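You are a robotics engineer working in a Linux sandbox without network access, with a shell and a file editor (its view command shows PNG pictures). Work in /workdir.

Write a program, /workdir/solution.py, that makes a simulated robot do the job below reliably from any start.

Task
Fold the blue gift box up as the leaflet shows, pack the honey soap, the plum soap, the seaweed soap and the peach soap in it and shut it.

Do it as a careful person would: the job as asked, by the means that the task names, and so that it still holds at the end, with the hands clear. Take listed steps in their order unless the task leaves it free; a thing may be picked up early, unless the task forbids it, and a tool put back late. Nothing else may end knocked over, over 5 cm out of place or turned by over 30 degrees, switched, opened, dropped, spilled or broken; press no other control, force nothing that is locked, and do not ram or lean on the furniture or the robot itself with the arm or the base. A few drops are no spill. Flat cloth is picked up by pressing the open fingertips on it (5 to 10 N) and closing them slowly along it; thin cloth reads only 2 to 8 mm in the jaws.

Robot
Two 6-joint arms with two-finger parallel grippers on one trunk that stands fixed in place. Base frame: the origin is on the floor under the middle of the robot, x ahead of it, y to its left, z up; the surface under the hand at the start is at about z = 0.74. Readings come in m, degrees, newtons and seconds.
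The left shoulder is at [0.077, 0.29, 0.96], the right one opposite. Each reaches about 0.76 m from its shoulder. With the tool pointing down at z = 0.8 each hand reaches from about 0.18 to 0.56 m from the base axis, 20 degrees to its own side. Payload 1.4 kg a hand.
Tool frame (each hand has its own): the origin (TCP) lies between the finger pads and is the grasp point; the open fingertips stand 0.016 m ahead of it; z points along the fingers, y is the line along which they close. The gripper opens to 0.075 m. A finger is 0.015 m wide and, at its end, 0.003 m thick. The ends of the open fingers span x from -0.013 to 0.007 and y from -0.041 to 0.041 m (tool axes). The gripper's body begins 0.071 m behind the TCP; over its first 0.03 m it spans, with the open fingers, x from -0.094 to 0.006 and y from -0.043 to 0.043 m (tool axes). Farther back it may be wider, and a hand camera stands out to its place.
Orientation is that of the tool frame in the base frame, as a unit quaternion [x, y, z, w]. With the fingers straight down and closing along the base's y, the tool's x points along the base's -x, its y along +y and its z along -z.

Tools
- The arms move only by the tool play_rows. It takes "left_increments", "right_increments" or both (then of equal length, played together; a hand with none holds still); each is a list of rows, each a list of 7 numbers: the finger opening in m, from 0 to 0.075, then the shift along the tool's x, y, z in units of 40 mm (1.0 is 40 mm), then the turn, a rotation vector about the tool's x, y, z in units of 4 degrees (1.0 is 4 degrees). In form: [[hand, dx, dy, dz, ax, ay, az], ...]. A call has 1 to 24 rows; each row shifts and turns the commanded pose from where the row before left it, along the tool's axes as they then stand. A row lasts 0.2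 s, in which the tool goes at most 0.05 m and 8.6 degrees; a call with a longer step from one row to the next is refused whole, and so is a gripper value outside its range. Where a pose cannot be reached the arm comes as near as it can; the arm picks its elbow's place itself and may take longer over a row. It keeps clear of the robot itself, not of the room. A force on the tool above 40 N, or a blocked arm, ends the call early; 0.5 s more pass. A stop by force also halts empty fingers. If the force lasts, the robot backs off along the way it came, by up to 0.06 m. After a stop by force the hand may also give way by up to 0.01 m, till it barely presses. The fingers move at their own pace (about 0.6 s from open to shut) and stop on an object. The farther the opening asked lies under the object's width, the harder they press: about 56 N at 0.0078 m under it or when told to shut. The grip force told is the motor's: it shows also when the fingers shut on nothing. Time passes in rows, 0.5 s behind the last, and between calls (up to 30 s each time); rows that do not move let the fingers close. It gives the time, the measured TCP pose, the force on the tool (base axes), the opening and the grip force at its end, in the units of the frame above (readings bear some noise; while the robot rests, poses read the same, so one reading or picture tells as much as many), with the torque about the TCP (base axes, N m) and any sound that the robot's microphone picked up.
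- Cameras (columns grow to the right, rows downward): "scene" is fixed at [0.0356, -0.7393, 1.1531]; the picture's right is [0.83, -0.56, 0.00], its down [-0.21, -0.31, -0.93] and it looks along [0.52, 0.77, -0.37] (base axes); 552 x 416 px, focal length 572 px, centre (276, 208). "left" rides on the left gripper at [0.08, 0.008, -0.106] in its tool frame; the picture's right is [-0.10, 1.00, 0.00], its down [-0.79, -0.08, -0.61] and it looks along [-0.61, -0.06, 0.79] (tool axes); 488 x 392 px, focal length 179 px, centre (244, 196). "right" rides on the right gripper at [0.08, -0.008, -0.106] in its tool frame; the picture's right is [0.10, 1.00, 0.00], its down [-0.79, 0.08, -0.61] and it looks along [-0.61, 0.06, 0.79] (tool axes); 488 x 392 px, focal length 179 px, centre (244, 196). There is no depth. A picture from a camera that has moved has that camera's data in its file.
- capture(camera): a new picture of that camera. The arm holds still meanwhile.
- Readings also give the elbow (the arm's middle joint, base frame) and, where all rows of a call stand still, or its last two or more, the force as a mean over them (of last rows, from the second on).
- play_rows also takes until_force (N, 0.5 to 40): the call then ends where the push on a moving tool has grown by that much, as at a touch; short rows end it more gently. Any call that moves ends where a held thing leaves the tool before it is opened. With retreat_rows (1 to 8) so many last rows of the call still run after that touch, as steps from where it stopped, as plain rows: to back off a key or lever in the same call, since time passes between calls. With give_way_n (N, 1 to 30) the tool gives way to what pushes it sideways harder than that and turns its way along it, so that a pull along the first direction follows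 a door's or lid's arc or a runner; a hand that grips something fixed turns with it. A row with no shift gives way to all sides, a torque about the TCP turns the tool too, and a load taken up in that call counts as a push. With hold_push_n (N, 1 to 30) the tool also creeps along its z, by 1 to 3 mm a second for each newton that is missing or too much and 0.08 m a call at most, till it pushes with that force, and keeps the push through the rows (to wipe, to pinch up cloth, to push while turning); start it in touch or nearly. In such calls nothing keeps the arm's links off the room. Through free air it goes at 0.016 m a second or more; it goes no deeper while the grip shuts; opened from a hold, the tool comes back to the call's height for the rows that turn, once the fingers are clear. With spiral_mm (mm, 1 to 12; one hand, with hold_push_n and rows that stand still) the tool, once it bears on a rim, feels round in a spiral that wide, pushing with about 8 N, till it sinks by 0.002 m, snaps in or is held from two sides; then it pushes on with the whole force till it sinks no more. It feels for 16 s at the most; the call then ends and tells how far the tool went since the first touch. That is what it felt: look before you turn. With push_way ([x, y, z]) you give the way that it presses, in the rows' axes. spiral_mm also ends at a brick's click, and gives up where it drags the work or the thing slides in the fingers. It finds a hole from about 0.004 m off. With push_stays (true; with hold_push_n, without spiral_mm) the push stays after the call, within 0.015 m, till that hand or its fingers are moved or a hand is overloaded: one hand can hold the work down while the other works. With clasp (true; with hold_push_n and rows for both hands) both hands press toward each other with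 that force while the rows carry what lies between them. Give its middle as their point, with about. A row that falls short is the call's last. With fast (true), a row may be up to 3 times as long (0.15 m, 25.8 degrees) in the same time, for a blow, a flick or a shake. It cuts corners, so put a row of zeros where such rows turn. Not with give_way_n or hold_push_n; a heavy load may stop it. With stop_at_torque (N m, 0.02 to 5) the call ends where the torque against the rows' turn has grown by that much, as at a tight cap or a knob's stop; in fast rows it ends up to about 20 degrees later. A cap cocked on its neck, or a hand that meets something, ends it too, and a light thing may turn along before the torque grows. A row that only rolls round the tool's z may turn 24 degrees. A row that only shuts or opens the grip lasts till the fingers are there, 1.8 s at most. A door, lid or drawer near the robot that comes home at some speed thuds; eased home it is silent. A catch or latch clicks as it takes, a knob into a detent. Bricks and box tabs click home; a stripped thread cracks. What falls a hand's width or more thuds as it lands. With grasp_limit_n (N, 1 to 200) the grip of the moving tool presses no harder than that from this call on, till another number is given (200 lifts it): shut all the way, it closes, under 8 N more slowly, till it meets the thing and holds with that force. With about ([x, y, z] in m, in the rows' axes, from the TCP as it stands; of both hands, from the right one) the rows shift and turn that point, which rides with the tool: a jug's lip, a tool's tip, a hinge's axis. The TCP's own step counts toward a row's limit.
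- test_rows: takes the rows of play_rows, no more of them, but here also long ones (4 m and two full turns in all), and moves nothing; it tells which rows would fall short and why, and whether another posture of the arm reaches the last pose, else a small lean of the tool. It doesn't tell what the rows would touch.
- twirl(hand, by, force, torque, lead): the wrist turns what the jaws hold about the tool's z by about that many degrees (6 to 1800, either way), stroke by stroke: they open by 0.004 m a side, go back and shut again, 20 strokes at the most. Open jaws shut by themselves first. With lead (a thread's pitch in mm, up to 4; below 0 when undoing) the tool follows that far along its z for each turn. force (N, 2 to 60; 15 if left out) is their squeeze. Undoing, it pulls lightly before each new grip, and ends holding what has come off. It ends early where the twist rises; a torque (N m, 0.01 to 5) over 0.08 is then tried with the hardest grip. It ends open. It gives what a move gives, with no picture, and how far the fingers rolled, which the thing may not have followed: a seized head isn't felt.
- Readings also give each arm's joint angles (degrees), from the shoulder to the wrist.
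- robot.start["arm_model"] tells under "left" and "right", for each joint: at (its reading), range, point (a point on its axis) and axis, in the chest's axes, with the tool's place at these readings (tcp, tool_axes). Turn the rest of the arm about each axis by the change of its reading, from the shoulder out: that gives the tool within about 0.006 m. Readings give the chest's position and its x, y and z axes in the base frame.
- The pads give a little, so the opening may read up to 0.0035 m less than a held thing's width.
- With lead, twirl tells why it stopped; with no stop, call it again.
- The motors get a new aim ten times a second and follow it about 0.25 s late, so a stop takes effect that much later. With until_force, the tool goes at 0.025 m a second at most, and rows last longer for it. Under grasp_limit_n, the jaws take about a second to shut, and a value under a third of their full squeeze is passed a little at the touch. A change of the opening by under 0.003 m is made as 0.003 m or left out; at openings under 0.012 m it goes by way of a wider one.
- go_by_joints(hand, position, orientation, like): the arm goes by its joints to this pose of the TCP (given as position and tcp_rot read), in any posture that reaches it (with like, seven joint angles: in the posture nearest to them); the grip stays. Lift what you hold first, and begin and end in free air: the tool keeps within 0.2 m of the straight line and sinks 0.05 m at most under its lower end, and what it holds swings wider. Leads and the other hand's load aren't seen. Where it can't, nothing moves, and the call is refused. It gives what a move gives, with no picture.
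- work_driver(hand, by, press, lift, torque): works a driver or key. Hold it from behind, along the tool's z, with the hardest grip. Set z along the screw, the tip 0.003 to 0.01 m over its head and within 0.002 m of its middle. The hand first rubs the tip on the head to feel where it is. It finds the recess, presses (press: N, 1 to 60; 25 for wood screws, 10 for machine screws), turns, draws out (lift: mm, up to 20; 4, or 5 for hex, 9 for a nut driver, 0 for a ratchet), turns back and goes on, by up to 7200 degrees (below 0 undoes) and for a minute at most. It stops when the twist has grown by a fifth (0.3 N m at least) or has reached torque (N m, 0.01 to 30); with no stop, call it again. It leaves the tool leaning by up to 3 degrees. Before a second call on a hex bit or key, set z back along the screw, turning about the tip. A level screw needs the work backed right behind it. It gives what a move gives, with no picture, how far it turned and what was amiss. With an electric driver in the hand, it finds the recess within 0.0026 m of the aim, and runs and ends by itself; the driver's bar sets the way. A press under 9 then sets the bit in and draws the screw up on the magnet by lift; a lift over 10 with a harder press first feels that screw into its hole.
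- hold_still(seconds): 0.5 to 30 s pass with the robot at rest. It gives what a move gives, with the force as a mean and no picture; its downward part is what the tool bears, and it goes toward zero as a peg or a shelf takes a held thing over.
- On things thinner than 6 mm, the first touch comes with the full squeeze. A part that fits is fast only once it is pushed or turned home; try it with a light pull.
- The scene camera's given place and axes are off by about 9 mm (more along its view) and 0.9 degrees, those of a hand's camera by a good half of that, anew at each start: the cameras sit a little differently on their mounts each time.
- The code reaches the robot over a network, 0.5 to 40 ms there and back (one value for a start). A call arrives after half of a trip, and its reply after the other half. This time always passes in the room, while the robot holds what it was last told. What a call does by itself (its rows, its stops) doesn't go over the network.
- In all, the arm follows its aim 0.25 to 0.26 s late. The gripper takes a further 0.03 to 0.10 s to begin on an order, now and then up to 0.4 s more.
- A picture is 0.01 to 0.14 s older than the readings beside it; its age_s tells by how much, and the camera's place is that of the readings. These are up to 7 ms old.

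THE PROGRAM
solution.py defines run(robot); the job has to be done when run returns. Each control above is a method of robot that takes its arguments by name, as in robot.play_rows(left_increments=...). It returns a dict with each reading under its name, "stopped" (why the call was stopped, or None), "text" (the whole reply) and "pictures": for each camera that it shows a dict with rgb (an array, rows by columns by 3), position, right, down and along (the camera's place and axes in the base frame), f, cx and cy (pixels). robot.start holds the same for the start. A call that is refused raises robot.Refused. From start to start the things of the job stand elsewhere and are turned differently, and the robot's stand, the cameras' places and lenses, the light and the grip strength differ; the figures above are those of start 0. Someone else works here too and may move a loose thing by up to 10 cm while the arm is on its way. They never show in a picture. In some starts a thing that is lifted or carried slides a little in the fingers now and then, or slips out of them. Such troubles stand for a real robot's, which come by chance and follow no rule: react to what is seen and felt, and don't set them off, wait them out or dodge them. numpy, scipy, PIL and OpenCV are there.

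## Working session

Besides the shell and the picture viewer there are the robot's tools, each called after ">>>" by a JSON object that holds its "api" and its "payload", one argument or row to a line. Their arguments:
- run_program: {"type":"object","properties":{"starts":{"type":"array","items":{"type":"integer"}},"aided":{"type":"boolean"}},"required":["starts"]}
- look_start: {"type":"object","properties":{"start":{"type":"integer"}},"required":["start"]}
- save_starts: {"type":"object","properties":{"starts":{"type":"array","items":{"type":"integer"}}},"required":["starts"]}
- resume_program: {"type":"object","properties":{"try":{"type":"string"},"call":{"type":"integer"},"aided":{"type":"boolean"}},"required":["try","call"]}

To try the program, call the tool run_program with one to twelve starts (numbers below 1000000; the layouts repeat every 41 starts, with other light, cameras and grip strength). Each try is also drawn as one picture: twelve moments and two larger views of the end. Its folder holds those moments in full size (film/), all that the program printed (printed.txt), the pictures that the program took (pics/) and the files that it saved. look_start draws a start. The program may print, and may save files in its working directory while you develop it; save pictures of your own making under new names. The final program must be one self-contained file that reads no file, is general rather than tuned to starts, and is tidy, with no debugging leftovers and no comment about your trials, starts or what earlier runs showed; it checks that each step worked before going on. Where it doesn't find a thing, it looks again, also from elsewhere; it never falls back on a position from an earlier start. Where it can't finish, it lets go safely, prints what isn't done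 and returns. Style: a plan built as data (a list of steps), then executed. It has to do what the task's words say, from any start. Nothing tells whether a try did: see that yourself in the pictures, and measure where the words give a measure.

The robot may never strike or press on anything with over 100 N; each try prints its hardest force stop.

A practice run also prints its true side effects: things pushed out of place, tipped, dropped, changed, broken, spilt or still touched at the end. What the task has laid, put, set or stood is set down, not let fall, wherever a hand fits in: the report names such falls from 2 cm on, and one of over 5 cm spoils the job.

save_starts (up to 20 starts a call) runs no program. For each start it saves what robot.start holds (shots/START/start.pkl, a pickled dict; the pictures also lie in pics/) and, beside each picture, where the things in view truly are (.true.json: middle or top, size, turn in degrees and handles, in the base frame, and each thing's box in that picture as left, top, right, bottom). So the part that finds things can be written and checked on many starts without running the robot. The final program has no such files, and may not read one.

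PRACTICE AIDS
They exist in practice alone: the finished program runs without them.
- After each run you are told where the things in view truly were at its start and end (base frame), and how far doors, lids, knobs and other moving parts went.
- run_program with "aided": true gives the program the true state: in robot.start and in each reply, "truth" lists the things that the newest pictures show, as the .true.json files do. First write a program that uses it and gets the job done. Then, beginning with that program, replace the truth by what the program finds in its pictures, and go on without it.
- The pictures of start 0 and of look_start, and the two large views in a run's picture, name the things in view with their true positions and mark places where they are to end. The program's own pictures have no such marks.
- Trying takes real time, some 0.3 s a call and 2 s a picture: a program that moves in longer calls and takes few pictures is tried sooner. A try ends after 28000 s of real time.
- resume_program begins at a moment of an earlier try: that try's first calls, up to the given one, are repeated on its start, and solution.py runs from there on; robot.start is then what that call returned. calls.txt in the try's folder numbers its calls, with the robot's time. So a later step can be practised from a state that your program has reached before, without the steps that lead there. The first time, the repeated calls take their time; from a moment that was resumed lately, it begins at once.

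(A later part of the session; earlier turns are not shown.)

>>> {"api": "run_program", "payload": {
  "starts": [1125,1170,1212,1254,1296,1339,1381,1423,1452,1482,1527,1563],
  "aided": true
}}

```text
start 1125: the program ran to its end; ended at 783 s after 511 calls; force stops 1, the hardest at 41 N; side effects: none; picture: runs/105_start1125/film.png
truly, at the start (base frame, m): blue gift box middle [0.394, 0.04, 0.75], turned -90.0 degrees; honey soap middle [0.407, 0.422, 0.758], turned -142.0 degrees; blue gift box inside top [0.398, 0.04, 0.751], turned -90.0 degrees; plum soap middle [0.303, -0.264, 0.758], turned 176.0 degrees; seaweed soap middle [0.523, 0.336, 0.758], turned 36.0 degrees; peach soap middle [0.548, -0.184, 0.758], turned 7.0 degrees; blue gift box right front ear middle [0.31, -0.078, 0.75], turned to -0.0 degrees (shut 90.0, open 0.0); blue gift box front wall middle [0.308, 0.04, 0.75], turned to 0.0 degrees (shut 90.0, open 0.0); blue gift box right outer wall middle [0.394, -0.086, 0.75], turned to 0.0 degrees (shut 90.0, open 0.0); blue gift box right wall top middle [0.394, -0.118, 0.75], turned to -0.0 degrees (shut 90.0, open 0.0); blue gift box right inner wall middle [0.394, -0.15, 0.75], turned to -0.0 degrees (shut 90.0, open 0.0); blue gift box left front ear middle [0.31, 0.158, 0.75], turned to -0.0 degrees (shut 90.0, open 0.0); blue gift box left outer wall middle [0.394, 0.166, 0.75], turned to 0.0 degrees (shut 90.0, open 0.0); blue gift box left wall top middle [0.394, 0.198, 0.75], turned to -0.0 degrees (shut 90.0, open 0.0); blue gift box left inner wall middle [0.394, 0.23, 0.75], turned to -0.0 degrees (shut 90.0, open 0.0); blue gift box right back ear middle [0.478, -0.078, 0.75], turned to 0.0 degrees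 (shut 90.0, open 0.0)
truly, at the end (base frame, m): blue gift box left wall top middle [0.39, 0.096, 0.81], turned to 93.9 degrees (shut 90.0, open 0.0); blue gift box right wall top middle [0.389, -0.092, 0.81], turned to 87.0 degrees (shut 90.0, open 0.0); blue gift box left outer wall middle [0.39, 0.098, 0.78], turned to 89.6 degrees (shut 90.0, open 0.0); blue gift box left lid wing middle [0.389, 0.09, 0.785], turned to 89.0 degrees (shut 90.0, open 0.0); blue gift box left inner wall middle [0.39, 0.093, 0.78], turned to 85.4 degrees (shut 90.0, open 0.0); blue gift box right outer wall middle [0.389, -0.094, 0.78], turned to 89.6 degrees (shut 90.0, open 0.0); blue gift box right lid wing middle [0.389, -0.086, 0.785], turned to 89.0 degrees (shut 90.0, open 0.0); blue gift box right inner wall middle [0.389, -0.089, 0.781], turned to 92.3 degrees (shut 90.0, open 0.0); blue gift box lid middle [0.39, 0.002, 0.808], turned to 91.5 degrees (shut 90.0, open 0.0); gift box work board middle [0.478, 0.04, 0.744], turned -90.0 degrees; blue gift box tuck flap middle [0.335, 0.002, 0.779], turned to 88.0 degrees (shut 90.0, open 0.0); blue gift box front wall middle [0.333, 0.002, 0.78], turned to 89.3 degrees (shut 90.0, open 0.0); gift box leaflet middle [0.832, 0.095, 0.873], turned -93.0 degrees
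truly, parts that move: blue gift box right front ear turns from 90 (shut) to 0 (open) degrees: -0 at the start, -78.6 to 172 on the way, 89.5 at the end; blue gift box front wall turns from 90 (shut) to 0 (open) degrees: 0 at the start, 0 to 165.4 on the way, 89.3 at the end; blue gift box right outer wall turns from 90 (shut) to 0 (open) degrees: 0 at the start, 0 to 90.5 on the way, 89.6 at the end; blue gift box right wall top turns from 90 (shut) to 0 (open) degrees: -0 at the start, -0.2 to 88.2 on the way, 87 at the end; blue gift box right inner wall turns from 90 (shut) to 0 (open) degrees: -0 at the start, -0 to 128.4 on the way, 92.3 at the end; blue gift box left front ear turns from 90 (shut) to 0 (open) degrees: -0 at the start, -78.6 to 172 on the way, 89.5 at the end; blue gift box left outer wall turns from 90 (shut) to 0 (open) degrees: 0 at the start, 0 to 90.5 on the way, 89.6 at the end; blue gift box left wall top turns from 90 (shut) to 0 (open) degrees: -0 at the start, -0.3 to 95.2 on the way, 93.9 at the end

start 1170: the program ran to its end; ended at 761 s after 487 calls; force stops 0; side effects: none; picture: runs/105_start1170/film.png
truly, at the start (base frame, m): blue gift box middle [0.372, -0.006, 0.75], turned -131.0 degrees; honey soap middle [0.261, 0.189, 0.758], turned -130.0 degrees; blue gift box inside top [0.375, -0.009, 0.751], turned -131.0 degrees; plum soap middle [0.298, -0.335, 0.758], turned 73.0 degrees; seaweed soap middle [0.466, 0.386, 0.758], turned 32.0 degrees; peach soap middle [0.415, -0.368, 0.758], turned -169.0 degrees; blue gift box right outer wall middle [0.288, -0.101, 0.75], turned to 0.0 degrees (shut 90.0, open 0.0); blue gift box right wall top middle [0.267, -0.125, 0.75], turned to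 -0.0 degrees (shut 90.0, open 0.0); blue gift box front wall middle [0.307, 0.05, 0.75], turned to 0.0 degrees (shut 90.0, open 0.0); blue gift box right back ear middle [0.357, -0.151, 0.75], turned to 0.0 degrees (shut 90.0, open 0.0); blue gift box right inner wall middle [0.246, -0.149, 0.75], turned to -0.0 degrees (shut 90.0, open 0.0); blue gift box left front ear middle [0.386, 0.138, 0.75], turned to -0.0 degrees (shut 90.0, open 0.0); blue gift box right front ear middle [0.23, -0.039, 0.75], turned to -0.0 degrees (shut 90.0, open 0.0); blue gift box back wall middle [0.436, -0.063, 0.75], turned to -0.0 degrees (shut 90.0, open 0.0); blue gift box left outer wall middle [0.455, 0.088, 0.75], turned to 0.0 degrees (shut 90.0, open 0.0); blue gift box right lid wing middle [0.428, -0.203, 0.75], turned to 0.0 degrees (shut 90.0, open 0.0)
truly, at the end (base frame, m): blue gift box left wall top middle [0.368, 0.093, 0.81], turned to 87.2 degrees (shut 90.0, open 0.0); blue gift box right wall top middle [0.366, -0.095, 0.81], turned to 90.0 degrees (shut 90.0, open 0.0); blue gift box left outer wall middle [0.368, 0.095, 0.78], turned to 89.6 degrees (shut 90.0, open 0.0); blue gift box right outer wall middle [0.366, -0.097, 0.78], turned to 89.6 degrees (shut 90.0, open 0.0); blue gift box left lid wing middle [0.368, 0.087, 0.785], turned to 89.0 degrees (shut 90.0, open 0.0); blue gift box left inner wall middle [0.368, 0.09, 0.781], turned to 92.1 degrees (shut 90.0, open 0.0); blue gift box right lid wing middle [0.366, -0.089, 0.785], turned to 89.0 degrees (shut 90.0, open 0.0); blue gift box right inner wall middle [0.366, -0.092, 0.781], turned to 89.3 degrees (shut 90.0, open 0.0); blue gift box lid middle [0.368, -0.001, 0.808], turned to 91.5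 degrees (shut 90.0, open 0.0); blue gift box back wall middle [0.423, -0.001, 0.78], turned to 90.7 degrees (shut 90.0, open 0.0); gift box work board middle [0.431, -0.005, 0.744], turned -90.0 degrees; blue gift box front wall middle [0.311, 0.0, 0.78], turned to 89.4 degrees (shut 90.0, open 0.0); gift box leaflet middle [0.784, 0.013, 0.873], turned -87.0 degrees
truly, parts that move: blue gift box right outer wall turns from 90 (shut) to 0 (open) degrees: 0 at the start, 0 to 90.4 on the way, 89.6 at the end; blue gift box right wall top turns from 90 (shut) to 0 (open) degrees: -0 at the start, -0.2 to 91.1 on the way, 90 at the end; blue gift box front wall turns from 90 (shut) to 0 (open) degrees: 0 at the start, 0 to 165.5 on the way, 89.4 at the end; blue gift box right back ear turns from 90 (shut) to 0 (open) degrees: 0 at the start, -0.5 to 172 on the way, 89.5 at the end; blue gift box right inner wall turns from 90 (shut) to 0 (open) degrees: -0 at the start, -0 to 128.2 on the way, 89.3 at the end; blue gift box left front ear turns from 90 (shut) to 0 (open) degrees: -0 at the start, -78.3 to 172 on the way, 89.5 at the end; blue gift box right front ear turns from 90 (shut) to 0 (open) degrees: -0 at the start, -78.3 to 172 on the way, 89.5 at the end; blue gift box back wall turns from 90 (shut) to 0 (open) degrees: -0 at the start, -0 to 137.4 on the way, 90.7 at the end

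start 1212: the program ran to its end; ended at 776 s after 496 calls; force stops 0; side effects: none; picture: runs/105_start1212/film.png
truly, at the start (base frame, m): blue gift box middle [0.444, -0.01, 0.75], turned -90.0 degrees; honey soap middle [0.576, 0.369, 0.758], turned -109.0 degrees; blue gift box inside top [0.448, -0.01, 0.751], turned -90.0 degrees; plum soap middle [0.37, -0.324, 0.758], turned -51.0 degrees; seaweed soap middle [0.493, 0.327, 0.758], turned 129.0 degrees; peach soap middle [0.5, -0.272, 0.758], turned 41.0 degrees; blue gift box right front ear middle [0.36, -0.128, 0.75], turned to -0.0 degrees (shut 90.0, open 0.0); blue gift box right outer wall middle [0.444, -0.136, 0.75], turned to 0.0 degrees (shut 90.0, open 0.0); blue gift box right wall top middle [0.444, -0.168, 0.75], turned to -0.0 degrees (shut 90.0, open 0.0); blue gift box right inner wall middle [0.444, -0.2, 0.75], turned to -0.0 degrees (shut 90.0, open 0.0); blue gift box front wall middle [0.358, -0.01, 0.75], turned to 0.0 degrees (shut 90.0, open 0.0); blue gift box right back ear middle [0.528, -0.128, 0.75], turned to 0.0 degrees (shut 90.0, open 0.0); blue gift box left front ear middle [0.36, 0.108, 0.75], turned to -0.0 degrees (shut 90.0, open 0.0); blue gift box back wall middle [0.53, -0.01, 0.75], turned to -0.0 degrees (shut 90.0, open 0.0); gift box work board middle [0.528, -0.01, 0.744], turned -90.0 degrees; blue gift box left outer wall middle [0.444, 0.116, 0.75], turned to 0.0 degrees (shut 90.0, open 0.0)
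truly, at the end (base frame, m): blue gift box left wall top middle [0.376, 0.107, 0.81], turned to 86.0 degrees (shut 90.0, open 0.0); blue gift box right wall top middle [0.373, -0.081, 0.81], turned to 86.7 degrees (shut 90.0, open 0.0); blue gift box left outer wall middle [0.376, 0.109, 0.78], turned to 89.6 degrees (shut 90.0, open 0.0); blue gift box left lid wing middle [0.375, 0.101, 0.785], turned to 89.3 degrees (shut 90.0, open 0.0); blue gift box left inner wall middle [0.376, 0.104, 0.781], turned to 93.3 degrees (shut 90.0, open 0.0); blue gift box right outer wall middle [0.373, -0.083, 0.78], turned to 89.6 degrees (shut 90.0, open 0.0); blue gift box right lid wing middle [0.373, -0.075, 0.785], turned to 89.3 degrees (shut 90.0, open 0.0); blue gift box right inner wall middle [0.373, -0.078, 0.781], turned to 92.6 degrees (shut 90.0, open 0.0); blue gift box lid middle [0.375, 0.013, 0.808], turned to 91.0 degrees (shut 90.0, open 0.0); blue gift box back wall middle [0.43, 0.012, 0.78], turned to 91.1 degrees (shut 90.0, open 0.0); blue gift box tuck flap middle [0.32, 0.014, 0.779], turned to 88.6 degrees (shut 90.0, open 0.0); blue gift box front wall middle [0.318, 0.014, 0.78], turned to 89.3 degrees (shut 90.0, open 0.0); gift box work board middle [0.528, -0.01, 0.744], turned -90.0 degrees
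truly, parts that move: blue gift box right front ear turns from 90 (shut) to 0 (open) degrees: -0 at the start, -77.7 to 172 on the way, 89.5 at the end; blue gift box right outer wall turns from 90 (shut) to 0 (open) degrees: 0 at the start, 0 to 90.5 on the way, 89.6 at the end; blue gift box right wall top turns from 90 (shut) to 0 (open) degrees: -0 at the start, -0.4 to 87.9 on the way, 86.7 at the end; blue gift box right inner wall turns from 90 (shut) to 0 (open) degrees: -0 at the start, -0 to 129.8 on the way, 92.6 at the end; blue gift box front wall turns from 90 (shut) to 0 (open) degrees: 0 at the start, 0 to 165.2 on the way, 89.3 at the end; blue gift box right back ear turns from 90 (shut) to 0 (open) degrees: 0 at the start, -1.3 to 172 on the way, 89.5 at the end; blue gift box left front ear turns from 90 (shut) to 0 (open) degrees: -0 at the start, -77.7 to 172 on the way, 89.5 at the end; blue gift box back wall turns from 90 (shut) to 0 (open) degrees: -0 at the start, -0 to 137.9 on the way, 91.1 at the end

start 1254: the program ran to its end; ended at 864 s after 564 calls; force stops 1, the hardest at 40 N; side effects: none; picture: runs/105_start1254/film.png
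truly, at the start (base frame, m): blue gift box middle [0.524, -0.014, 0.75], turned 123.0 degrees; honey soap middle [0.386, 0.278, 0.758], turned 123.0 degrees; blue gift box inside top [0.521, -0.016, 0.751], turned 123.0 degrees; plum soap middle [0.533, -0.289, 0.758], turned -158.0 degrees; seaweed soap middle [0.313, 0.306, 0.758], turned -55.0 degrees; peach soap middle [0.461, -0.408, 0.758], turned 64.0 degrees; blue gift box left lid wing middle [0.438, -0.2, 0.75], turned to 0.0 degrees (shut 90.0, open 0.0); blue gift box tuck flap middle [0.311, -0.15, 0.75], turned to 0.0 degrees (shut 90.0, open 0.0); blue gift box lid middle [0.38, -0.106, 0.75], turned to 0.0 degrees (shut 90.0, open 0.0); blue gift box right back ear middle [0.389, 0.04, 0.75], turned to 0.0 degrees (shut 90.0, open 0.0); blue gift box right lid wing middle [0.32, -0.015, 0.75], turned to 0.0 degrees (shut 90.0, open 0.0); blue gift box right inner wall middle [0.421, 0.146, 0.75], turned to -0.0 degrees (shut 90.0, open 0.0); blue gift box right wall top middle [0.438, 0.119, 0.75], turned to -0.0 degrees (shut 90.0, open 0.0); blue gift box right outer wall middle [0.456, 0.092, 0.75], turned to 0.0 degrees (shut 90.0, open 0.0); blue gift box left back ear middle [0.517, -0.159, 0.75], turned to 0.0 degrees (shut 90.0, open 0.0); blue gift box back wall middle [0.452, -0.061, 0.75], turned to -0.0 degrees (shut 90.0, open 0.0)
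truly, at the end (base frame, m): blue gift box left wall top middle [0.384, 0.101, 0.81], turned to 88.1 degrees (shut 90.0, open 0.0); blue gift box right wall top middle [0.379, -0.087, 0.81], turned to 86.2 degrees (shut 90.0, open 0.0); blue gift box left outer wall middle [0.384, 0.103, 0.78], turned to 89.6 degrees (shut 90.0, open 0.0); blue gift box left lid wing middle [0.384, 0.094, 0.785], turned to 90.6 degrees (shut 90.0, open 0.0); blue gift box right outer wall middle [0.379, -0.089, 0.78], turned to 89.6 degrees (shut 90.0, open 0.0); blue gift box left inner wall middle [0.384, 0.098, 0.781], turned to 91.2 degrees (shut 90.0, open 0.0); blue gift box right lid wing middle [0.379, -0.081, 0.785], turned to 89.0 degrees (shut 90.0, open 0.0); blue gift box right inner wall middle [0.379, -0.084, 0.781], turned to 93.1 degrees (shut 90.0, open 0.0); gift box work board middle [0.478, -0.06, 0.744], turned -90.0 degrees; blue gift box lid middle [0.382, 0.007, 0.808], turned to 91.5 degrees (shut 90.0, open 0.0); blue gift box back wall middle [0.437, 0.006, 0.78], turned to 90.7 degrees (shut 90.0, open 0.0); blue gift box tuck flap middle [0.327, 0.009, 0.779], turned to 88.0 degrees (shut 90.0, open 0.0); blue gift box front wall middle [0.325, 0.009, 0.78], turned to 89.3 degrees (shut 90.0, open 0.0)
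truly, parts that move: blue gift box left lid wing turns from 90 (shut) to 0 (open) degrees: 0 at the start, 0 to 172 on the way, 90.6 at the end; blue gift box tuck flap turns from 90 (shut) to 0 (open) degrees: 0 at the start, -1.3 to 118.5 on the way, 88 at the end; blue gift box lid turns from 90 (shut) to 0 (open) degrees: 0 at the start, -16.9 to 91.5 on the way, 91.5 at the end; blue gift box right back ear turns from 90 (shut) to 0 (open) degrees: 0 at the start, -0.7 to 172 on the way, 89.5 at the end; blue gift box right lid wing turns from 90 (shut) to 0 (open) degrees: 0 at the start, -66.7 to 172 on the way, 89 at the end; blue gift box right inner wall turns from 90 (shut) to 0 (open) degrees: -0 at the start, -0 to 130 on the way, 93.1 at the end; blue gift box right wall top turns from 90 (shut) to 0 (open) degrees: -0 at the start, -0.3 to 88.4 on the way, 86.2 at the end; blue gift box right outer wall turns from 90 (shut) to 0 (open) degrees: 0 at the start, 0 to 90.5 on the way, 89.6 at the end

start 1296: the program ran to its end; ended at 837 s after 536 calls; force stops 1, the hardest at 40 N; side effects: none; picture: runs/105_start1296/film.png
truly, at the start (base frame, m): blue gift box middle [0.444, 0.04, 0.75], turned -90.0 degrees; honey soap middle [0.339, 0.242, 0.758], turned -137.0 degrees; blue gift box inside top [0.448, 0.04, 0.751], turned -90.0 degrees; plum soap middle [0.568, -0.158, 0.758], turned -172.0 degrees; seaweed soap middle [0.373, 0.357, 0.758], turned 150.0 degrees; peach soap middle [0.441, -0.277, 0.758], turned 59.0 degrees; blue gift box right front ear middle [0.36, -0.078, 0.75], turned to -0.0 degrees (shut 90.0, open 0.0); blue gift box right outer wall middle [0.444, -0.086, 0.75], turned to 0.0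 degrees (shut 90.0, open 0.0); blue gift box right wall top middle [0.444, -0.118, 0.75], turned to -0.0 degrees (shut 90.0, open 0.0); blue gift box front wall middle [0.358, 0.04, 0.75], turned to 0.0 degrees (shut 90.0, open 0.0); blue gift box right inner wall middle [0.444, -0.15, 0.75], turned to -0.0 degrees (shut 90.0, open 0.0); blue gift box left front ear middle [0.36, 0.158, 0.75], turned to -0.0 degrees (shut 90.0, open 0.0); blue gift box right back ear middle [0.528, -0.078, 0.75], turned to 0.0 degrees (shut 90.0, open 0.0); blue gift box left outer wall middle [0.444, 0.166, 0.75], turned to 0.0 degrees (shut 90.0, open 0.0); blue gift box left wall top middle [0.444, 0.198, 0.75], turned to -0.0 degrees (shut 90.0, open 0.0); blue gift box left inner wall middle [0.444, 0.23, 0.75], turned to -0.0 degrees (shut 90.0, open 0.0)
truly, at the end (base frame, m): blue gift box left wall top middle [0.393, 0.09, 0.81], turned to 87.2 degrees (shut 90.0, open 0.0); blue gift box right wall top middle [0.392, -0.098, 0.81], turned to 88.0 degrees (shut 90.0, open 0.0); blue gift box left outer wall middle [0.393, 0.092, 0.78], turned to 89.6 degrees (shut 90.0, open 0.0); blue gift box right outer wall middle [0.392, -0.1, 0.78], turned to 89.6 degrees (shut 90.0, open 0.0); blue gift box left lid wing middle [0.393, 0.083, 0.785], turned to 90.2 degrees (shut 90.0, open 0.0); blue gift box right lid wing middle [0.391, -0.092, 0.785], turned to 89.3 degrees (shut 90.0, open 0.0); blue gift box left inner wall middle [0.393, 0.087, 0.781], turned to 92.1 degrees (shut 90.0, open 0.0); blue gift box right inner wall middle [0.392, -0.095, 0.781], turned to 91.3 degrees (shut 90.0, open 0.0); blue gift box lid middle [0.393, -0.004, 0.808], turned to 91.5 degrees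 (shut 90.0, open 0.0); gift box work board middle [0.528, 0.04, 0.744], turned -90.0 degrees; blue gift box tuck flap middle [0.338, -0.004, 0.779], turned to 88.0 degrees (shut 90.0, open 0.0); blue gift box front wall middle [0.336, -0.004, 0.78], turned to 89.4 degrees (shut 90.0, open 0.0); gift box leaflet middle [0.867, 0.126, 0.873], turned -89.0 degrees
truly, parts that move: blue gift box right front ear turns from 90 (shut) to 0 (open) degrees: -0 at the start, -77.7 to 172 on the way, 89.5 at the end; blue gift box right outer wall turns from 90 (shut) to 0 (open) degrees: 0 at the start, 0 to 90.5 on the way, 89.6 at the end; blue gift box right wall top turns from 90 (shut) to 0 (open) degrees: -0 at the start, -0.2 to 89.1 on the way, 88 at the end; blue gift box front wall turns from 90 (shut) to 0 (open) degrees: 0 at the start, 0 to 165.4 on the way, 89.4 at the end; blue gift box right inner wall turns from 90 (shut) to 0 (open) degrees: -0 at the start, -0 to 129.7 on the way, 91.3 at the end; blue gift box left front ear turns from 90 (shut) to 0 (open) degrees: -0 at the start, -77.7 to 172 on the way, 89.5 at the end; blue gift box right back ear turns from 90 (shut) to 0 (open) degrees: 0 at the start, 0 to 172 on the way, 89.5 at the end; blue gift box left outer wall turns from 90 (shut) to 0 (open) degrees: 0 at the start, 0 to 90.4 on the way, 89.6 at the end

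start 1339: the program ran to its end; ended at 784 s after 524 calls; force stops 0; side effects: none; picture: runs/105_start1339/film.png
truly, at the start (base frame, m): blue gift box middle [0.316, 0.03, 0.75], turned -104.0 degrees; honey soap middle [0.376, 0.336, 0.758], turned 139.0 degrees; blue gift box inside top [0.32, 0.029, 0.751], turned -104.0 degrees; plum soap middle [0.442, -0.32, 0.758], turned 119.0 degrees; seaweed soap middle [0.453, 0.296, 0.758], turned 78.0 degrees; peach soap middle [0.344, -0.306, 0.758], turned -77.0 degrees; blue gift box right wall top middle [0.278, -0.123, 0.75], turned to -0.0 degrees (shut 90.0, open 0.0); blue gift box right inner wall middle [0.27, -0.154, 0.75], turned to -0.0 degrees (shut 90.0, open 0.0); blue gift box right outer wall middle [0.286, -0.092, 0.75], turned to 0.0 degrees (shut 90.0, open 0.0); blue gift box left outer wall middle [0.346, 0.152, 0.75], turned to 0.0 degrees (shut 90.0, open 0.0); blue gift box left front ear middle [0.263, 0.165, 0.75], turned to -0.0 degrees (shut 90.0, open 0.0); blue gift box right back ear middle [0.369, -0.105, 0.75], turned to 0.0 degrees (shut 90.0, open 0.0); blue gift box left wall top middle [0.354, 0.184, 0.75], turned to -0.0 degrees (shut 90.0, open 0.0); blue gift box left inner wall middle [0.362, 0.215, 0.75], turned to -0.0 degrees (shut 90.0, open 0.0); blue gift box front wall middle [0.233, 0.051, 0.75], turned to 0.0 degrees (shut 90.0, open 0.0); blue gift box left back ear middle [0.426, 0.124, 0.75], turned to 0.0 degrees (shut 90.0, open 0.0)
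truly, at the end (base frame, m): blue gift box left wall top middle [0.402, 0.097, 0.81], turned to 86.9 degrees (shut 90.0, open 0.0); blue gift box right wall top middle [0.398, -0.091, 0.81], turned to 88.2 degrees (shut 90.0, open 0.0); blue gift box left outer wall middle [0.402, 0.099, 0.78], turned to 89.6 degrees (shut 90.0, open 0.0); blue gift box left lid wing middle [0.402, 0.091, 0.785], turned to 89.1 degrees (shut 90.0, open 0.0); blue gift box left inner wall middle [0.402, 0.094, 0.781], turned to 92.4 degrees (shut 90.0, open 0.0); blue gift box right outer wall middle [0.398, -0.093, 0.78], turned to 89.6 degrees (shut 90.0, open 0.0); blue gift box right lid wing middle [0.398, -0.085, 0.785], turned to 89.7 degrees (shut 90.0, open 0.0); blue gift box right inner wall middle [0.398, -0.088, 0.781], turned to 91.1 degrees (shut 90.0, open 0.0); blue gift box lid middle [0.4, 0.003, 0.808], turned to 91.4 degrees (shut 90.0, open 0.0); gift box work board middle [0.378, 0.04, 0.744], turned -90.0 degrees; blue gift box tuck flap middle [0.346, 0.004, 0.779], turned to 88.1 degrees (shut 90.0, open 0.0); blue gift box front wall middle [0.344, 0.004, 0.78], turned to 89.3 degrees (shut 90.0, open 0.0); gift box leaflet middle [0.727, 0.011, 0.873], turned -87.0 degrees
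truly, parts that move: blue gift box right wall top turns from 90 (shut) to 0 (open) degrees: -0 at the start, -0.5 to 89.3 on the way, 88.2 at the end; blue gift box right inner wall turns from 90 (shut) to 0 (open) degrees: -0 at the start, -0 to 124.1 on the way, 91.1 at the end; blue gift box right outer wall turns from 90 (shut) to 0 (open) degrees: 0 at the start, 0 to 90.4 on the way, 89.6 at the end; blue gift box left outer wall turns from 90 (shut) to 0 (open) degrees: 0 at the start, 0 to 90.5 on the way, 89.6 at the end; blue gift box left front ear turns from 90 (shut) to 0 (open) degrees: -0 at the start, -77.5 to 172 on the way, 89.5 at the end; blue gift box right back ear turns from 90 (shut) to 0 (open) degrees: 0 at the start, -1.5 to 172 on the way, 89.5 at the end; blue gift box left wall top turns from 90 (shut) to 0 (open) degrees: -0 at the start, -0.3 to 88.2 on the way, 86.9 at the end; blue gift box left inner wall turns from 90 (shut) to 0 (open) degrees: -0 at the start, -0 to 133.6 on the way, 92.4 at the end

start 1381: the program ran to its end; ended at 804 s after 524 calls; force stops 0; side effects: none; picture: runs/105_start1381/film.png
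truly, at the start (base frame, m): blue gift box middle [0.344, 0.04, 0.75], turned -90.0 degrees; honey soap middle [0.511, 0.356, 0.758], turned -94.0 degrees; blue gift box inside top [0.348, 0.04, 0.751], turned -90.0 degrees; plum soap middle [0.294, -0.335, 0.758], turned 137.0 degrees; seaweed soap middle [0.451, 0.238, 0.758], turned 80.0 degrees; peach soap middle [0.479, -0.212, 0.758], turned 59.0 degrees; blue gift box left outer wall middle [0.344, 0.166, 0.75], turned to 0.0 degrees (shut 90.0, open 0.0); blue gift box left wall top middle [0.344, 0.198, 0.75], turned to -0.0 degrees (shut 90.0, open 0.0); blue gift box right inner wall middle [0.344, -0.15, 0.75], turned to -0.0 degrees (shut 90.0, open 0.0); blue gift box right wall top middle [0.344, -0.118, 0.75], turned to -0.0 degrees (shut 90.0, open 0.0); blue gift box left inner wall middle [0.344, 0.23, 0.75], turned to -0.0 degrees (shut 90.0, open 0.0); blue gift box right outer wall middle [0.344, -0.086, 0.75], turned to 0.0 degrees (shut 90.0, open 0.0); blue gift box right front ear middle [0.26, -0.078, 0.75], turned to -0.0 degrees (shut 90.0, open 0.0); blue gift box left back ear middle [0.428, 0.158, 0.75], turned to 0.0 degrees (shut 90.0, open 0.0); blue gift box left front ear middle [0.26, 0.158, 0.75], turned to -0.0 degrees (shut 90.0, open 0.0); blue gift box right back ear middle [0.428, -0.078, 0.75], turned to 0.0 degrees (shut 90.0, open 0.0)
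truly, at the end (base frame, m): blue gift box right wall top middle [0.398, -0.096, 0.81], turned to 86.5 degrees (shut 90.0, open 0.0); blue gift box left wall top middle [0.391, 0.091, 0.81], turned to 87.4 degrees (shut 90.0, open 0.0); blue gift box right outer wall middle [0.398, -0.099, 0.78], turned to 89.6 degrees (shut 90.0, open 0.0); blue gift box right lid wing middle [0.397, -0.091, 0.785], turned to 89.0 degrees (shut 90.0, open 0.0); blue gift box right inner wall middle [0.398, -0.094, 0.781], turned to 92.8 degrees (shut 90.0, open 0.0); blue gift box left outer wall middle [0.391, 0.093, 0.78], turned to 89.6 degrees (shut 90.0, open 0.0); blue gift box left lid wing middle [0.391, 0.085, 0.785], turned to 89.0 degrees (shut 90.0, open 0.0); blue gift box left inner wall middle [0.392, 0.088, 0.781], turned to 91.9 degrees (shut 90.0, open 0.0); blue gift box lid middle [0.395, -0.003, 0.808], turned to 91.5 degrees (shut 90.0, open 0.0); gift box work board middle [0.428, 0.04, 0.744], turned -90.0 degrees; blue gift box back wall middle [0.45, -0.001, 0.78], turned to 90.7 degrees (shut 90.0, open 0.0); blue gift box tuck flap middle [0.341, -0.005, 0.779], turned to 88.0 degrees (shut 90.0, open 0.0); blue gift box front wall middle [0.338, -0.005, 0.78], turned to 89.3 degrees (shut 90.0, open 0.0); gift box leaflet middle [0.791, 0.059, 0.873], turned -90.0 degrees
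truly, parts that move: blue gift box left outer wall turns from 90 (shut) to 0 (open) degrees: 0 at the start, 0 to 90.5 on the way, 89.6 at the end; blue gift box left wall top turns from 90 (shut) to 0 (open) degrees: -0 at the start, -1.5 to 88.7 on the way, 87.4 at the end; blue gift box right inner wall turns from 90 (shut) to 0 (open) degrees: -0 at the start, -0 to 126.8 on the way, 92.8 at the end; blue gift box right wall top turns from 90 (shut) to 0 (open) degrees: -0 at the start, -0.5 to 87.7 on the way, 86.5 at the end; blue gift box left inner wall turns from 90 (shut) to 0 (open) degrees: -0 at the start, -0 to 137.3 on the way, 91.9 at the end; blue gift box right outer wall turns from 90 (shut) to 0 (open) degrees: 0 at the start, 0 to 90.5 on the way, 89.6 at the end; blue gift box right front ear turns from 90 (shut) to 0 (open) degrees: -0 at the start, -77.3 to 172 on the way, 89.5 at the end; blue gift box left back ear turns from 90 (shut) to 0 (open) degrees: 0 at the start, -1.8 to 172 on the way, 89.5 at the end

start 1423: the program ran to its end; ended at 806 s after 519 calls; force stops 0; side effects: none; picture: runs/105_start1423/film.png
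truly, at the start (base frame, m): blue gift box middle [0.444, 0.04, 0.75], turned -90.0 degrees; honey soap middle [0.339, 0.282, 0.758], turned 111.0 degrees; blue gift box inside top [0.448, 0.04, 0.751], turned -90.0 degrees; plum soap middle [0.623, -0.188, 0.758], turned 151.0 degrees; seaweed soap middle [0.357, 0.396, 0.758], turned -113.0 degrees; peach soap middle [0.358, -0.228, 0.758], turned -102.0 degrees; blue gift box right front ear middle [0.36, -0.078, 0.75], turned to -0.0 degrees (shut 90.0, open 0.0); blue gift box left front ear middle [0.36, 0.158, 0.75], turned to -0.0 degrees (shut 90.0, open 0.0); blue gift box left wall top middle [0.444, 0.198, 0.75], turned to -0.0 degrees (shut 90.0, open 0.0); blue gift box left inner wall middle [0.444, 0.23, 0.75], turned to -0.0 degrees (shut 90.0, open 0.0); blue gift box left outer wall middle [0.444, 0.166, 0.75], turned to 0.0 degrees (shut 90.0, open 0.0); blue gift box right wall top middle [0.444, -0.118, 0.75], turned to -0.0 degrees (shut 90.0, open 0.0); blue gift box right outer wall middle [0.444, -0.086, 0.75], turned to 0.0 degrees (shut 90.0, open 0.0); blue gift box right inner wall middle [0.444, -0.15, 0.75], turned to -0.0 degrees (shut 90.0, open 0.0); blue gift box front wall middle [0.358, 0.04, 0.75], turned to 0.0 degrees (shut 90.0, open 0.0); blue gift box left back ear middle [0.528, 0.158, 0.75], turned to 0.0 degrees (shut 90.0, open 0.0)
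truly, at the end (base frame, m): blue gift box left wall top middle [0.395, 0.104, 0.81], turned to 94.2 degrees (shut 90.0, open 0.0); blue gift box left outer wall middle [0.395, 0.106, 0.78], turned to 89.6 degrees (shut 90.0, open 0.0); blue gift box left lid wing middle [0.394, 0.098, 0.785], turned to 89.0 degrees (shut 90.0, open 0.0); blue gift box left inner wall middle [0.394, 0.101, 0.78], turned to 85.1 degrees (shut 90.0, open 0.0); blue gift box right wall top middle [0.373, -0.083, 0.81], turned to 90.7 degrees (shut 90.0, open 0.0); blue gift box right outer wall middle [0.373, -0.085, 0.78], turned to 89.6 degrees (shut 90.0, open 0.0); blue gift box right lid wing middle [0.374, -0.077, 0.785], turned to 89.5 degrees (shut 90.0, open 0.0); blue gift box right inner wall middle [0.374, -0.08, 0.78], turned to 88.6 degrees (shut 90.0, open 0.0); blue gift box lid middle [0.384, 0.01, 0.808], turned to 91.5 degrees (shut 90.0, open 0.0); blue gift box back wall middle [0.439, 0.004, 0.78], turned to 90.7 degrees (shut 90.0, open 0.0); gift box work board middle [0.528, 0.04, 0.744], turned -90.0 degrees; blue gift box tuck flap middle [0.33, 0.017, 0.779], turned to 88.0 degrees (shut 90.0, open 0.0); blue gift box front wall middle [0.328, 0.017, 0.78], turned to 89.4 degrees (shut 90.0, open 0.0)
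truly, parts that move: blue gift box right front ear turns from 90 (shut) to 0 (open) degrees: -0 at the start, -77.7 to 172 on the way, 89.5 at the end; blue gift box left front ear turns from 90 (shut) to 0 (open) degrees: -0 at the start, -77.7 to 172 on the way, 89.5 at the end; blue gift box left wall top turns from 90 (shut) to 0 (open) degrees: -0 at the start, -0.3 to 95.4 on the way, 94.2 at the end; blue gift box left inner wall turns from 90 (shut) to 0 (open) degrees: -0 at the start, -0 to 138.4 on the way, 85.1 at the end; blue gift box left outer wall turns from 90 (shut) to 0 (open) degrees: 0 at the start, 0 to 90.5 on the way, 89.6 at the end; blue gift box right wall top turns from 90 (shut) to 0 (open) degrees: -0 at the start, -0.2 to 92.6 on the way, 90.7 at the end; blue gift box right outer wall turns from 90 (shut) to 0 (open) degrees: 0 at the start, 0 to 90.5 on the way, 89.6 at the end; blue gift box right inner wall turns from 90 (shut) to 0 (open) degrees: -0 at the start, -0 to 129.4 on the way, 88.6 at the end

start 1452: the program ran to its end; ended at 930 s after 649 calls; force stops 1, the hardest at 40 N; side effects: none; picture: runs/105_start1452/film.png
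truly, at the start (base frame, m): blue gift box middle [0.502, -0.038, 0.75], turned 20.0 degrees; honey soap middle [0.567, 0.369, 0.758], turned -115.0 degrees; blue gift box inside top [0.501, -0.034, 0.751], turned 20.0 degrees; plum soap middle [0.6, -0.207, 0.758], turned 172.0 degrees; seaweed soap middle [0.343, 0.292, 0.758], turned 86.0 degrees; peach soap middle [0.366, -0.249, 0.758], turned -121.0 degrees; blue gift box left inner wall middle [0.323, -0.103, 0.75], turned to -0.0 degrees (shut 90.0, open 0.0); blue gift box left lid wing middle [0.339, 0.086, 0.75], turned to 0.0 degrees (shut 90.0, open 0.0); blue gift box left wall top middle [0.353, -0.092, 0.75], turned to -0.0 degrees (shut 90.0, open 0.0); blue gift box left outer wall middle [0.384, -0.081, 0.75], turned to 0.0 degrees (shut 90.0, open 0.0); blue gift box tuck flap middle [0.415, 0.199, 0.75], turned to 0.0 degrees (shut 90.0, open 0.0); blue gift box left front ear middle [0.42, -0.158, 0.75], turned to -0.0 degrees (shut 90.0, open 0.0); blue gift box lid middle [0.443, 0.122, 0.75], turned to 0.0 degrees (shut 90.0, open 0.0); blue gift box left back ear middle [0.362, 0.001, 0.75], turned to 0.0 degrees (shut 90.0, open 0.0); blue gift box back wall middle [0.472, 0.043, 0.75], turned to -0.0 degrees (shut 90.0, open 0.0); blue gift box front wall middle [0.531, -0.118, 0.75], turned to 0.0 degrees (shut 90.0, open 0.0)
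truly, at the end (base frame, m): blue gift box left wall top middle [0.386, 0.084, 0.81], turned to 85.8 degrees (shut 90.0, open 0.0); blue gift box right wall top middle [0.37, -0.103, 0.81], turned to 91.4 degrees (shut 90.0, open 0.0); blue gift box left outer wall middle [0.386, 0.086, 0.78], turned to 89.6 degrees (shut 90.0, open 0.0); blue gift box left lid wing middle [0.385, 0.078, 0.785], turned to 89.0 degrees (shut 90.0, open 0.0); blue gift box left inner wall middle [0.386, 0.081, 0.781], turned to 93.5 degrees (shut 90.0, open 0.0); blue gift box right outer wall middle [0.37, -0.105, 0.78], turned to 89.6 degrees (shut 90.0, open 0.0); blue gift box right lid wing middle [0.371, -0.097, 0.785], turned to 89.0 degrees (shut 90.0, open 0.0); blue gift box right inner wall middle [0.371, -0.1, 0.78], turned to 87.9 degrees (shut 90.0, open 0.0); blue gift box lid middle [0.379, -0.009, 0.808], turned to 91.5 degrees (shut 90.0, open 0.0); blue gift box back wall middle [0.434, -0.014, 0.78], turned to 90.7 degrees (shut 90.0, open 0.0); blue gift box tuck flap middle [0.324, -0.005, 0.779], turned to 88.1 degrees (shut 90.0, open 0.0); blue gift box front wall middle [0.322, -0.005, 0.78], turned to 89.3 degrees (shut 90.0, open 0.0); gift box work board middle [0.528, -0.01, 0.744], turned -90.0 degrees
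truly, parts that move: blue gift box left inner wall turns from 90 (shut) to 0 (open) degrees: -0 at the start, -0 to 137.4 on the way, 93.5 at the end; blue gift box left lid wing turns from 90 (shut) to 0 (open) degrees: 0 at the start, -0.2 to 172 on the way, 89 at the end; blue gift box left wall top turns from 90 (shut) to 0 (open) degrees: -0 at the start, -0.3 to 87.3 on the way, 85.8 at the end; blue gift box left outer wall turns from 90 (shut) to 0 (open) degrees: 0 at the start, -0.1 to 90.5 on the way, 89.6 at the end; blue gift box tuck flap turns from 90 (shut) to 0 (open) degrees: 0 at the start, -1.3 to 116.9 on the way, 88.1 at the end; blue gift box left front ear turns from 90 (shut) to 0 (open) degrees: -0 at the start, -79 to 172 on the way, 89.5 at the end; blue gift box lid turns from 90 (shut) to 0 (open) degrees: 0 at the start, -20 to 91.5 on the way, 91.5 at the end; blue gift box left back ear turns from 90 (shut) to 0 (open) degrees: 0 at the start, -5.6 to 172 on the way, 89.5 at the end

start 1482: the program ran to its end; ended at 878 s after 601 calls; force stops 1, the hardest at 40 N; side effects: none; picture: runs/105_start1482/film.png
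truly, at the start (base frame, m): blue gift box middle [0.542, 0.102, 0.75], turned 91.0 degrees; honey soap middle [0.372, 0.481, 0.758], turned -152.0 degrees; blue gift box inside top [0.538, 0.102, 0.751], turned 91.0 degrees; plum soap middle [0.366, -0.282, 0.758], turned 74.0 degrees; seaweed soap middle [0.569, 0.394, 0.758], turned 0.0 degrees; peach soap middle [0.511, -0.234, 0.758], turned -65.0 degrees; blue gift box right lid wing middle [0.368, 0.209, 0.75], turned to 0.0 degrees (shut 90.0, open 0.0); blue gift box left lid wing middle [0.371, -0.011, 0.75], turned to 0.0 degrees (shut 90.0, open 0.0); blue gift box tuck flap middle [0.289, 0.098, 0.75], turned to 0.0 degrees (shut 90.0, open 0.0); blue gift box lid middle [0.371, 0.099, 0.75], turned to 0.0 degrees (shut 90.0, open 0.0); blue gift box right back ear middle [0.456, 0.219, 0.75], turned to 0.0 degrees (shut 90.0, open 0.0); blue gift box left back ear middle [0.459, -0.017, 0.75], turned to 0.0 degrees (shut 90.0, open 0.0); blue gift box back wall middle [0.456, 0.101, 0.75], turned to -0.0 degrees (shut 90.0, open 0.0); gift box work board middle [0.478, 0.09, 0.744], turned -90.0 degrees; blue gift box right outer wall middle [0.54, 0.228, 0.75], turned to 0.0 degrees (shut 90.0, open 0.0); blue gift box right wall top middle [0.54, 0.26, 0.75], turned to -0.0 degrees (shut 90.0, open 0.0)
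truly, at the end (base frame, m): blue gift box right wall top middle [0.374, -0.1, 0.81], turned to 93.2 degrees (shut 90.0, open 0.0); blue gift box left wall top middle [0.368, 0.088, 0.81], turned to 93.4 degrees (shut 90.0, open 0.0); blue gift box right outer wall middle [0.374, -0.102, 0.78], turned to 89.6 degrees (shut 90.0, open 0.0); blue gift box right lid wing middle [0.374, -0.094, 0.785], turned to 89.0 degrees (shut 90.0, open 0.0); blue gift box left outer wall middle [0.368, 0.09, 0.78], turned to 89.6 degrees (shut 90.0, open 0.0); blue gift box right inner wall middle [0.374, -0.097, 0.78], turned to 86.1 degrees (shut 90.0, open 0.0); blue gift box left lid wing middle [0.368, 0.082, 0.785], turned to 89.0 degrees (shut 90.0, open 0.0); blue gift box left inner wall middle [0.368, 0.085, 0.78], turned to 85.9 degrees (shut 90.0, open 0.0); gift box work board middle [0.478, 0.09, 0.744], turned -90.0 degrees; blue gift box lid middle [0.372, -0.006, 0.808], turned to 91.5 degrees (shut 90.0, open 0.0); blue gift box back wall middle [0.427, -0.004, 0.78], turned to 90.7 degrees (shut 90.0, open 0.0); blue gift box tuck flap middle [0.317, -0.008, 0.779], turned to 88.0 degrees (shut 90.0, open 0.0); blue gift box front wall middle [0.315, -0.008, 0.78], turned to 89.3 degrees (shut 90.0, open 0.0)
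truly, parts that move: blue gift box right lid wing turns from 90 (shut) to 0 (open) degrees: 0 at the start, -69.3 to 172 on the way, 89 at the end; blue gift box left lid wing turns from 90 (shut) to 0 (open) degrees: 0 at the start, -0.3 to 172 on the way, 89 at the end; blue gift box tuck flap turns from 90 (shut) to 0 (open) degrees: 0 at the start, -1.3 to 117.1 on the way, 88 at the end; blue gift box lid turns from 90 (shut) to 0 (open) degrees: 0 at the start, -16.3 to 91.5 on the way, 91.5 at the end; blue gift box right back ear turns from 90 (shut) to 0 (open) degrees: 0 at the start, -1.4 to 172 on the way, 89.5 at the end; blue gift box left back ear turns from 90 (shut) to 0 (open) degrees: 0 at the start, -1.4 to 172 on the way, 89.5 at the end; blue gift box back wall turns from 90 (shut) to 0 (open) degrees: -0 at the start, -0.1 to 117.4 on the way, 90.7 at the end; blue gift box right outer wall turns from 90 (shut) to 0 (open) degrees: 0 at the start, 0 to 90.4 on the way, 89.6 at the end

start 1527: the program ran to its end; ended at 793 s after 520 calls; force stops 0; side effects: none; picture: runs/105_start1527/film.png
truly, at the start (base frame, m): blue gift box middle [0.395, 0.092, 0.75], turned -90.0 degrees; honey soap middle [0.572, 0.325, 0.758], turned -68.0 degrees; blue gift box inside top [0.399, 0.092, 0.751], turned -90.0 degrees; plum soap middle [0.344, -0.265, 0.758], turned 87.0 degrees; seaweed soap middle [0.331, 0.361, 0.758], turned -112.0 degrees; peach soap middle [0.285, -0.159, 0.758], turned -90.0 degrees; blue gift box right front ear middle [0.311, -0.026, 0.75], turned to -0.0 degrees (shut 90.0, open 0.0); blue gift box right inner wall middle [0.395, -0.098, 0.75], turned to -0.0 degrees (shut 90.0, open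 0.0); blue gift box right wall top middle [0.395, -0.067, 0.75], turned to -0.0 degrees (shut 90.0, open 0.0); blue gift box right outer wall middle [0.395, -0.034, 0.75], turned to 0.0 degrees (shut 90.0, open 0.0); blue gift box left front ear middle [0.311, 0.21, 0.75], turned to -0.0 degrees (shut 90.0, open 0.0); blue gift box right back ear middle [0.48, -0.026, 0.75], turned to 0.0 degrees (shut 90.0, open 0.0); blue gift box left wall top middle [0.395, 0.25, 0.75], turned to -0.0 degrees (shut 90.0, open 0.0); blue gift box left inner wall middle [0.395, 0.282, 0.75], turned to -0.0 degrees (shut 90.0, open 0.0); blue gift box left outer wall middle [0.395, 0.218, 0.75], turned to 0.0 degrees (shut 90.0, open 0.0); blue gift box front wall middle [0.31, 0.092, 0.75], turned to 0.0 degrees (shut 90.0, open 0.0)
truly, at the end (base frame, m): blue gift box left wall top middle [0.389, 0.094, 0.81], turned to 87.4 degrees (shut 90.0, open 0.0); blue gift box right wall top middle [0.389, -0.094, 0.81], turned to 86.6 degrees (shut 90.0, open 0.0); blue gift box left outer wall middle [0.389, 0.096, 0.78], turned to 89.6 degrees (shut 90.0, open 0.0); blue gift box left lid wing middle [0.389, 0.088, 0.785], turned to 89.0 degrees (shut 90.0, open 0.0); blue gift box left inner wall middle [0.389, 0.091, 0.781], turned to 92.0 degrees (shut 90.0, open 0.0); blue gift box right outer wall middle [0.389, -0.096, 0.78], turned to 89.6 degrees (shut 90.0, open 0.0); blue gift box right lid wing middle [0.389, -0.088, 0.785], turned to 89.0 degrees (shut 90.0, open 0.0); blue gift box right inner wall middle [0.389, -0.091, 0.781], turned to 92.7 degrees (shut 90.0, open 0.0); gift box work board middle [0.48, 0.092, 0.744], turned -90.0 degrees; blue gift box lid middle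 [0.39, 0.0, 0.808], turned to 91.5 degrees (shut 90.0, open 0.0); blue gift box back wall middle [0.445, 0.0, 0.78], turned to 90.7 degrees (shut 90.0, open 0.0); blue gift box front wall middle [0.333, 0.0, 0.78], turned to 89.3 degrees (shut 90.0, open 0.0); gift box leaflet middle [0.83, 0.055, 0.873], turned -92.0 degrees
truly, parts that move: blue gift box right front ear turns from 90 (shut) to 0 (open) degrees: -0 at the start, -77.6 to 172 on the way, 89.5 at the end; blue gift box right inner wall turns from 90 (shut) to 0 (open) degrees: -0 at the start, -0 to 129.2 on the way, 92.7 at the end; blue gift box right wall top turns from 90 (shut) to 0 (open) degrees: -0 at the start, -0.2 to 87.8 on the way, 86.6 at the end; blue gift box right outer wall turns from 90 (shut) to 0 (open) degrees: 0 at the start, 0 to 90.5 on the way, 89.6 at the end; blue gift box left front ear turns from 90 (shut) to 0 (open) degrees: -0 at the start, -77.6 to 172 on the way, 89.5 at the end; blue gift box right back ear turns from 90 (shut) to 0 (open) degrees: 0 at the start, 0 to 172 on the way, 89.5 at the end; blue gift box left wall top turns from 90 (shut) to 0 (open) degrees: -0 at the start, -0.2 to 88.5 on the way, 87.4 at the end; blue gift box left inner wall turns from 90 (shut) to 0 (open) degrees: -0 at the start, -0 to 133.1 on the way, 92 at the end

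start 1563: the program ran to its end; ended at 754 s after 487 calls; force stops 0; side effects: none; picture: runs/105_start1563/film.png
truly, at the start (base frame, m): blue gift box middle [0.432, 0.005, 0.75], turned -44.0 degrees; honey soap middle [0.557, 0.348, 0.758], turned -1.0 degrees; blue gift box inside top [0.435, 0.008, 0.751], turned -44.0 degrees; plum soap middle [0.306, -0.199, 0.758], turned 107.0 degrees; seaweed soap middle [0.379, 0.458, 0.758], turned -149.0 degrees; peach soap middle [0.518, -0.294, 0.758], turned 36.0 degrees; blue gift box left inner wall middle [0.294, 0.136, 0.75], turned to -0.0 degrees (shut 90.0, open 0.0); blue gift box left wall top middle [0.317, 0.114, 0.75], turned to -0.0 degrees (shut 90.0, open 0.0); blue gift box left outer wall middle [0.341, 0.092, 0.75], turned to 0.0 degrees (shut 90.0, open 0.0); blue gift box front wall middle [0.373, -0.057, 0.75], turned to 0.0 degrees (shut 90.0, open 0.0); blue gift box left back ear middle [0.404, 0.148, 0.75], turned to 0.0 degrees (shut 90.0, open 0.0); blue gift box left front ear middle [0.288, 0.025, 0.75], turned to -0.0 degrees (shut 90.0, open 0.0); blue gift box right front ear middle [0.46, -0.138, 0.75], turned to -0.0 degrees (shut 90.0, open 0.0); blue gift box left lid wing middle [0.471, 0.206, 0.75], turned to 0.0 degrees (shut 90.0, open 0.0); gift box work board middle [0.478, 0.09, 0.744], turned -90.0 degrees; blue gift box back wall middle [0.491, 0.067, 0.75], turned to -0.0 degrees (shut 90.0, open 0.0)
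truly, at the end (base frame, m): blue gift box left wall top middle [0.381, 0.092, 0.81], turned to 86.4 degrees (shut 90.0, open 0.0); blue gift box right wall top middle [0.376, -0.095, 0.81], turned to 93.5 degrees (shut 90.0, open 0.0); blue gift box left outer wall middle [0.381, 0.095, 0.78], turned to 89.6 degrees (shut 90.0, open 0.0); blue gift box left lid wing middle [0.38, 0.087, 0.785], turned to 89.1 degrees (shut 90.0, open 0.0); blue gift box left inner wall middle [0.381, 0.09, 0.781], turned to 92.9 degrees (shut 90.0, open 0.0); blue gift box right outer wall middle [0.376, -0.097, 0.78], turned to 89.6 degrees (shut 90.0, open 0.0); blue gift box right lid wing middle [0.375, -0.089, 0.785], turned to 89.0 degrees (shut 90.0, open 0.0); blue gift box right inner wall middle [0.376, -0.092, 0.78], turned to 85.8 degrees (shut 90.0, open 0.0); gift box work board middle [0.478, 0.09, 0.744], turned -90.0 degrees; blue gift box lid middle [0.378, -0.001, 0.808], turned to 91.1 degrees (shut 90.0, open 0.0); blue gift box tuck flap middle [0.324, 0.0, 0.779], turned to 88.5 degrees (shut 90.0, open 0.0); blue gift box front wall middle [0.322, 0.0, 0.78], turned to 89.3 degrees (shut 90.0, open 0.0); gift box leaflet middle [0.833, 0.091, 0.873], turned -93.0 degrees
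truly, parts that move: blue gift box left inner wall turns from 90 (shut) to 0 (open) degrees: -0 at the start, -0 to 132 on the way, 92.9 at the end; blue gift box left wall top turns from 90 (shut) to 0 (open) degrees: -0 at the start, -0.3 to 87.7 on the way, 86.4 at the end; blue gift box left outer wall turns from 90 (shut) to 0 (open) degrees: 0 at the start, 0 to 90.5 on the way, 89.6 at the end; blue gift box front wall turns from 90 (shut) to 0 (open) degrees: 0 at the start, 0 to 165.6 on the way, 89.3 at the end; blue gift box left back ear turns from 90 (shut) to 0 (open) degrees: 0 at the start, -1.9 to 172 on the way, 89.5 at the end; blue gift box left front ear turns from 90 (shut) to 0 (open) degrees: -0 at the start, -78.3 to 172 on the way, 89.5 at the end; blue gift box right front ear turns from 90 (shut) to 0 (open) degrees: -0 at the start, -78.3 to 172 on the way, 89.5 at the end; blue gift box left lid wing turns from 90 (shut) to 0 (open) degrees: 0 at the start, 0 to 172 on the way, 89.1 at the end
```

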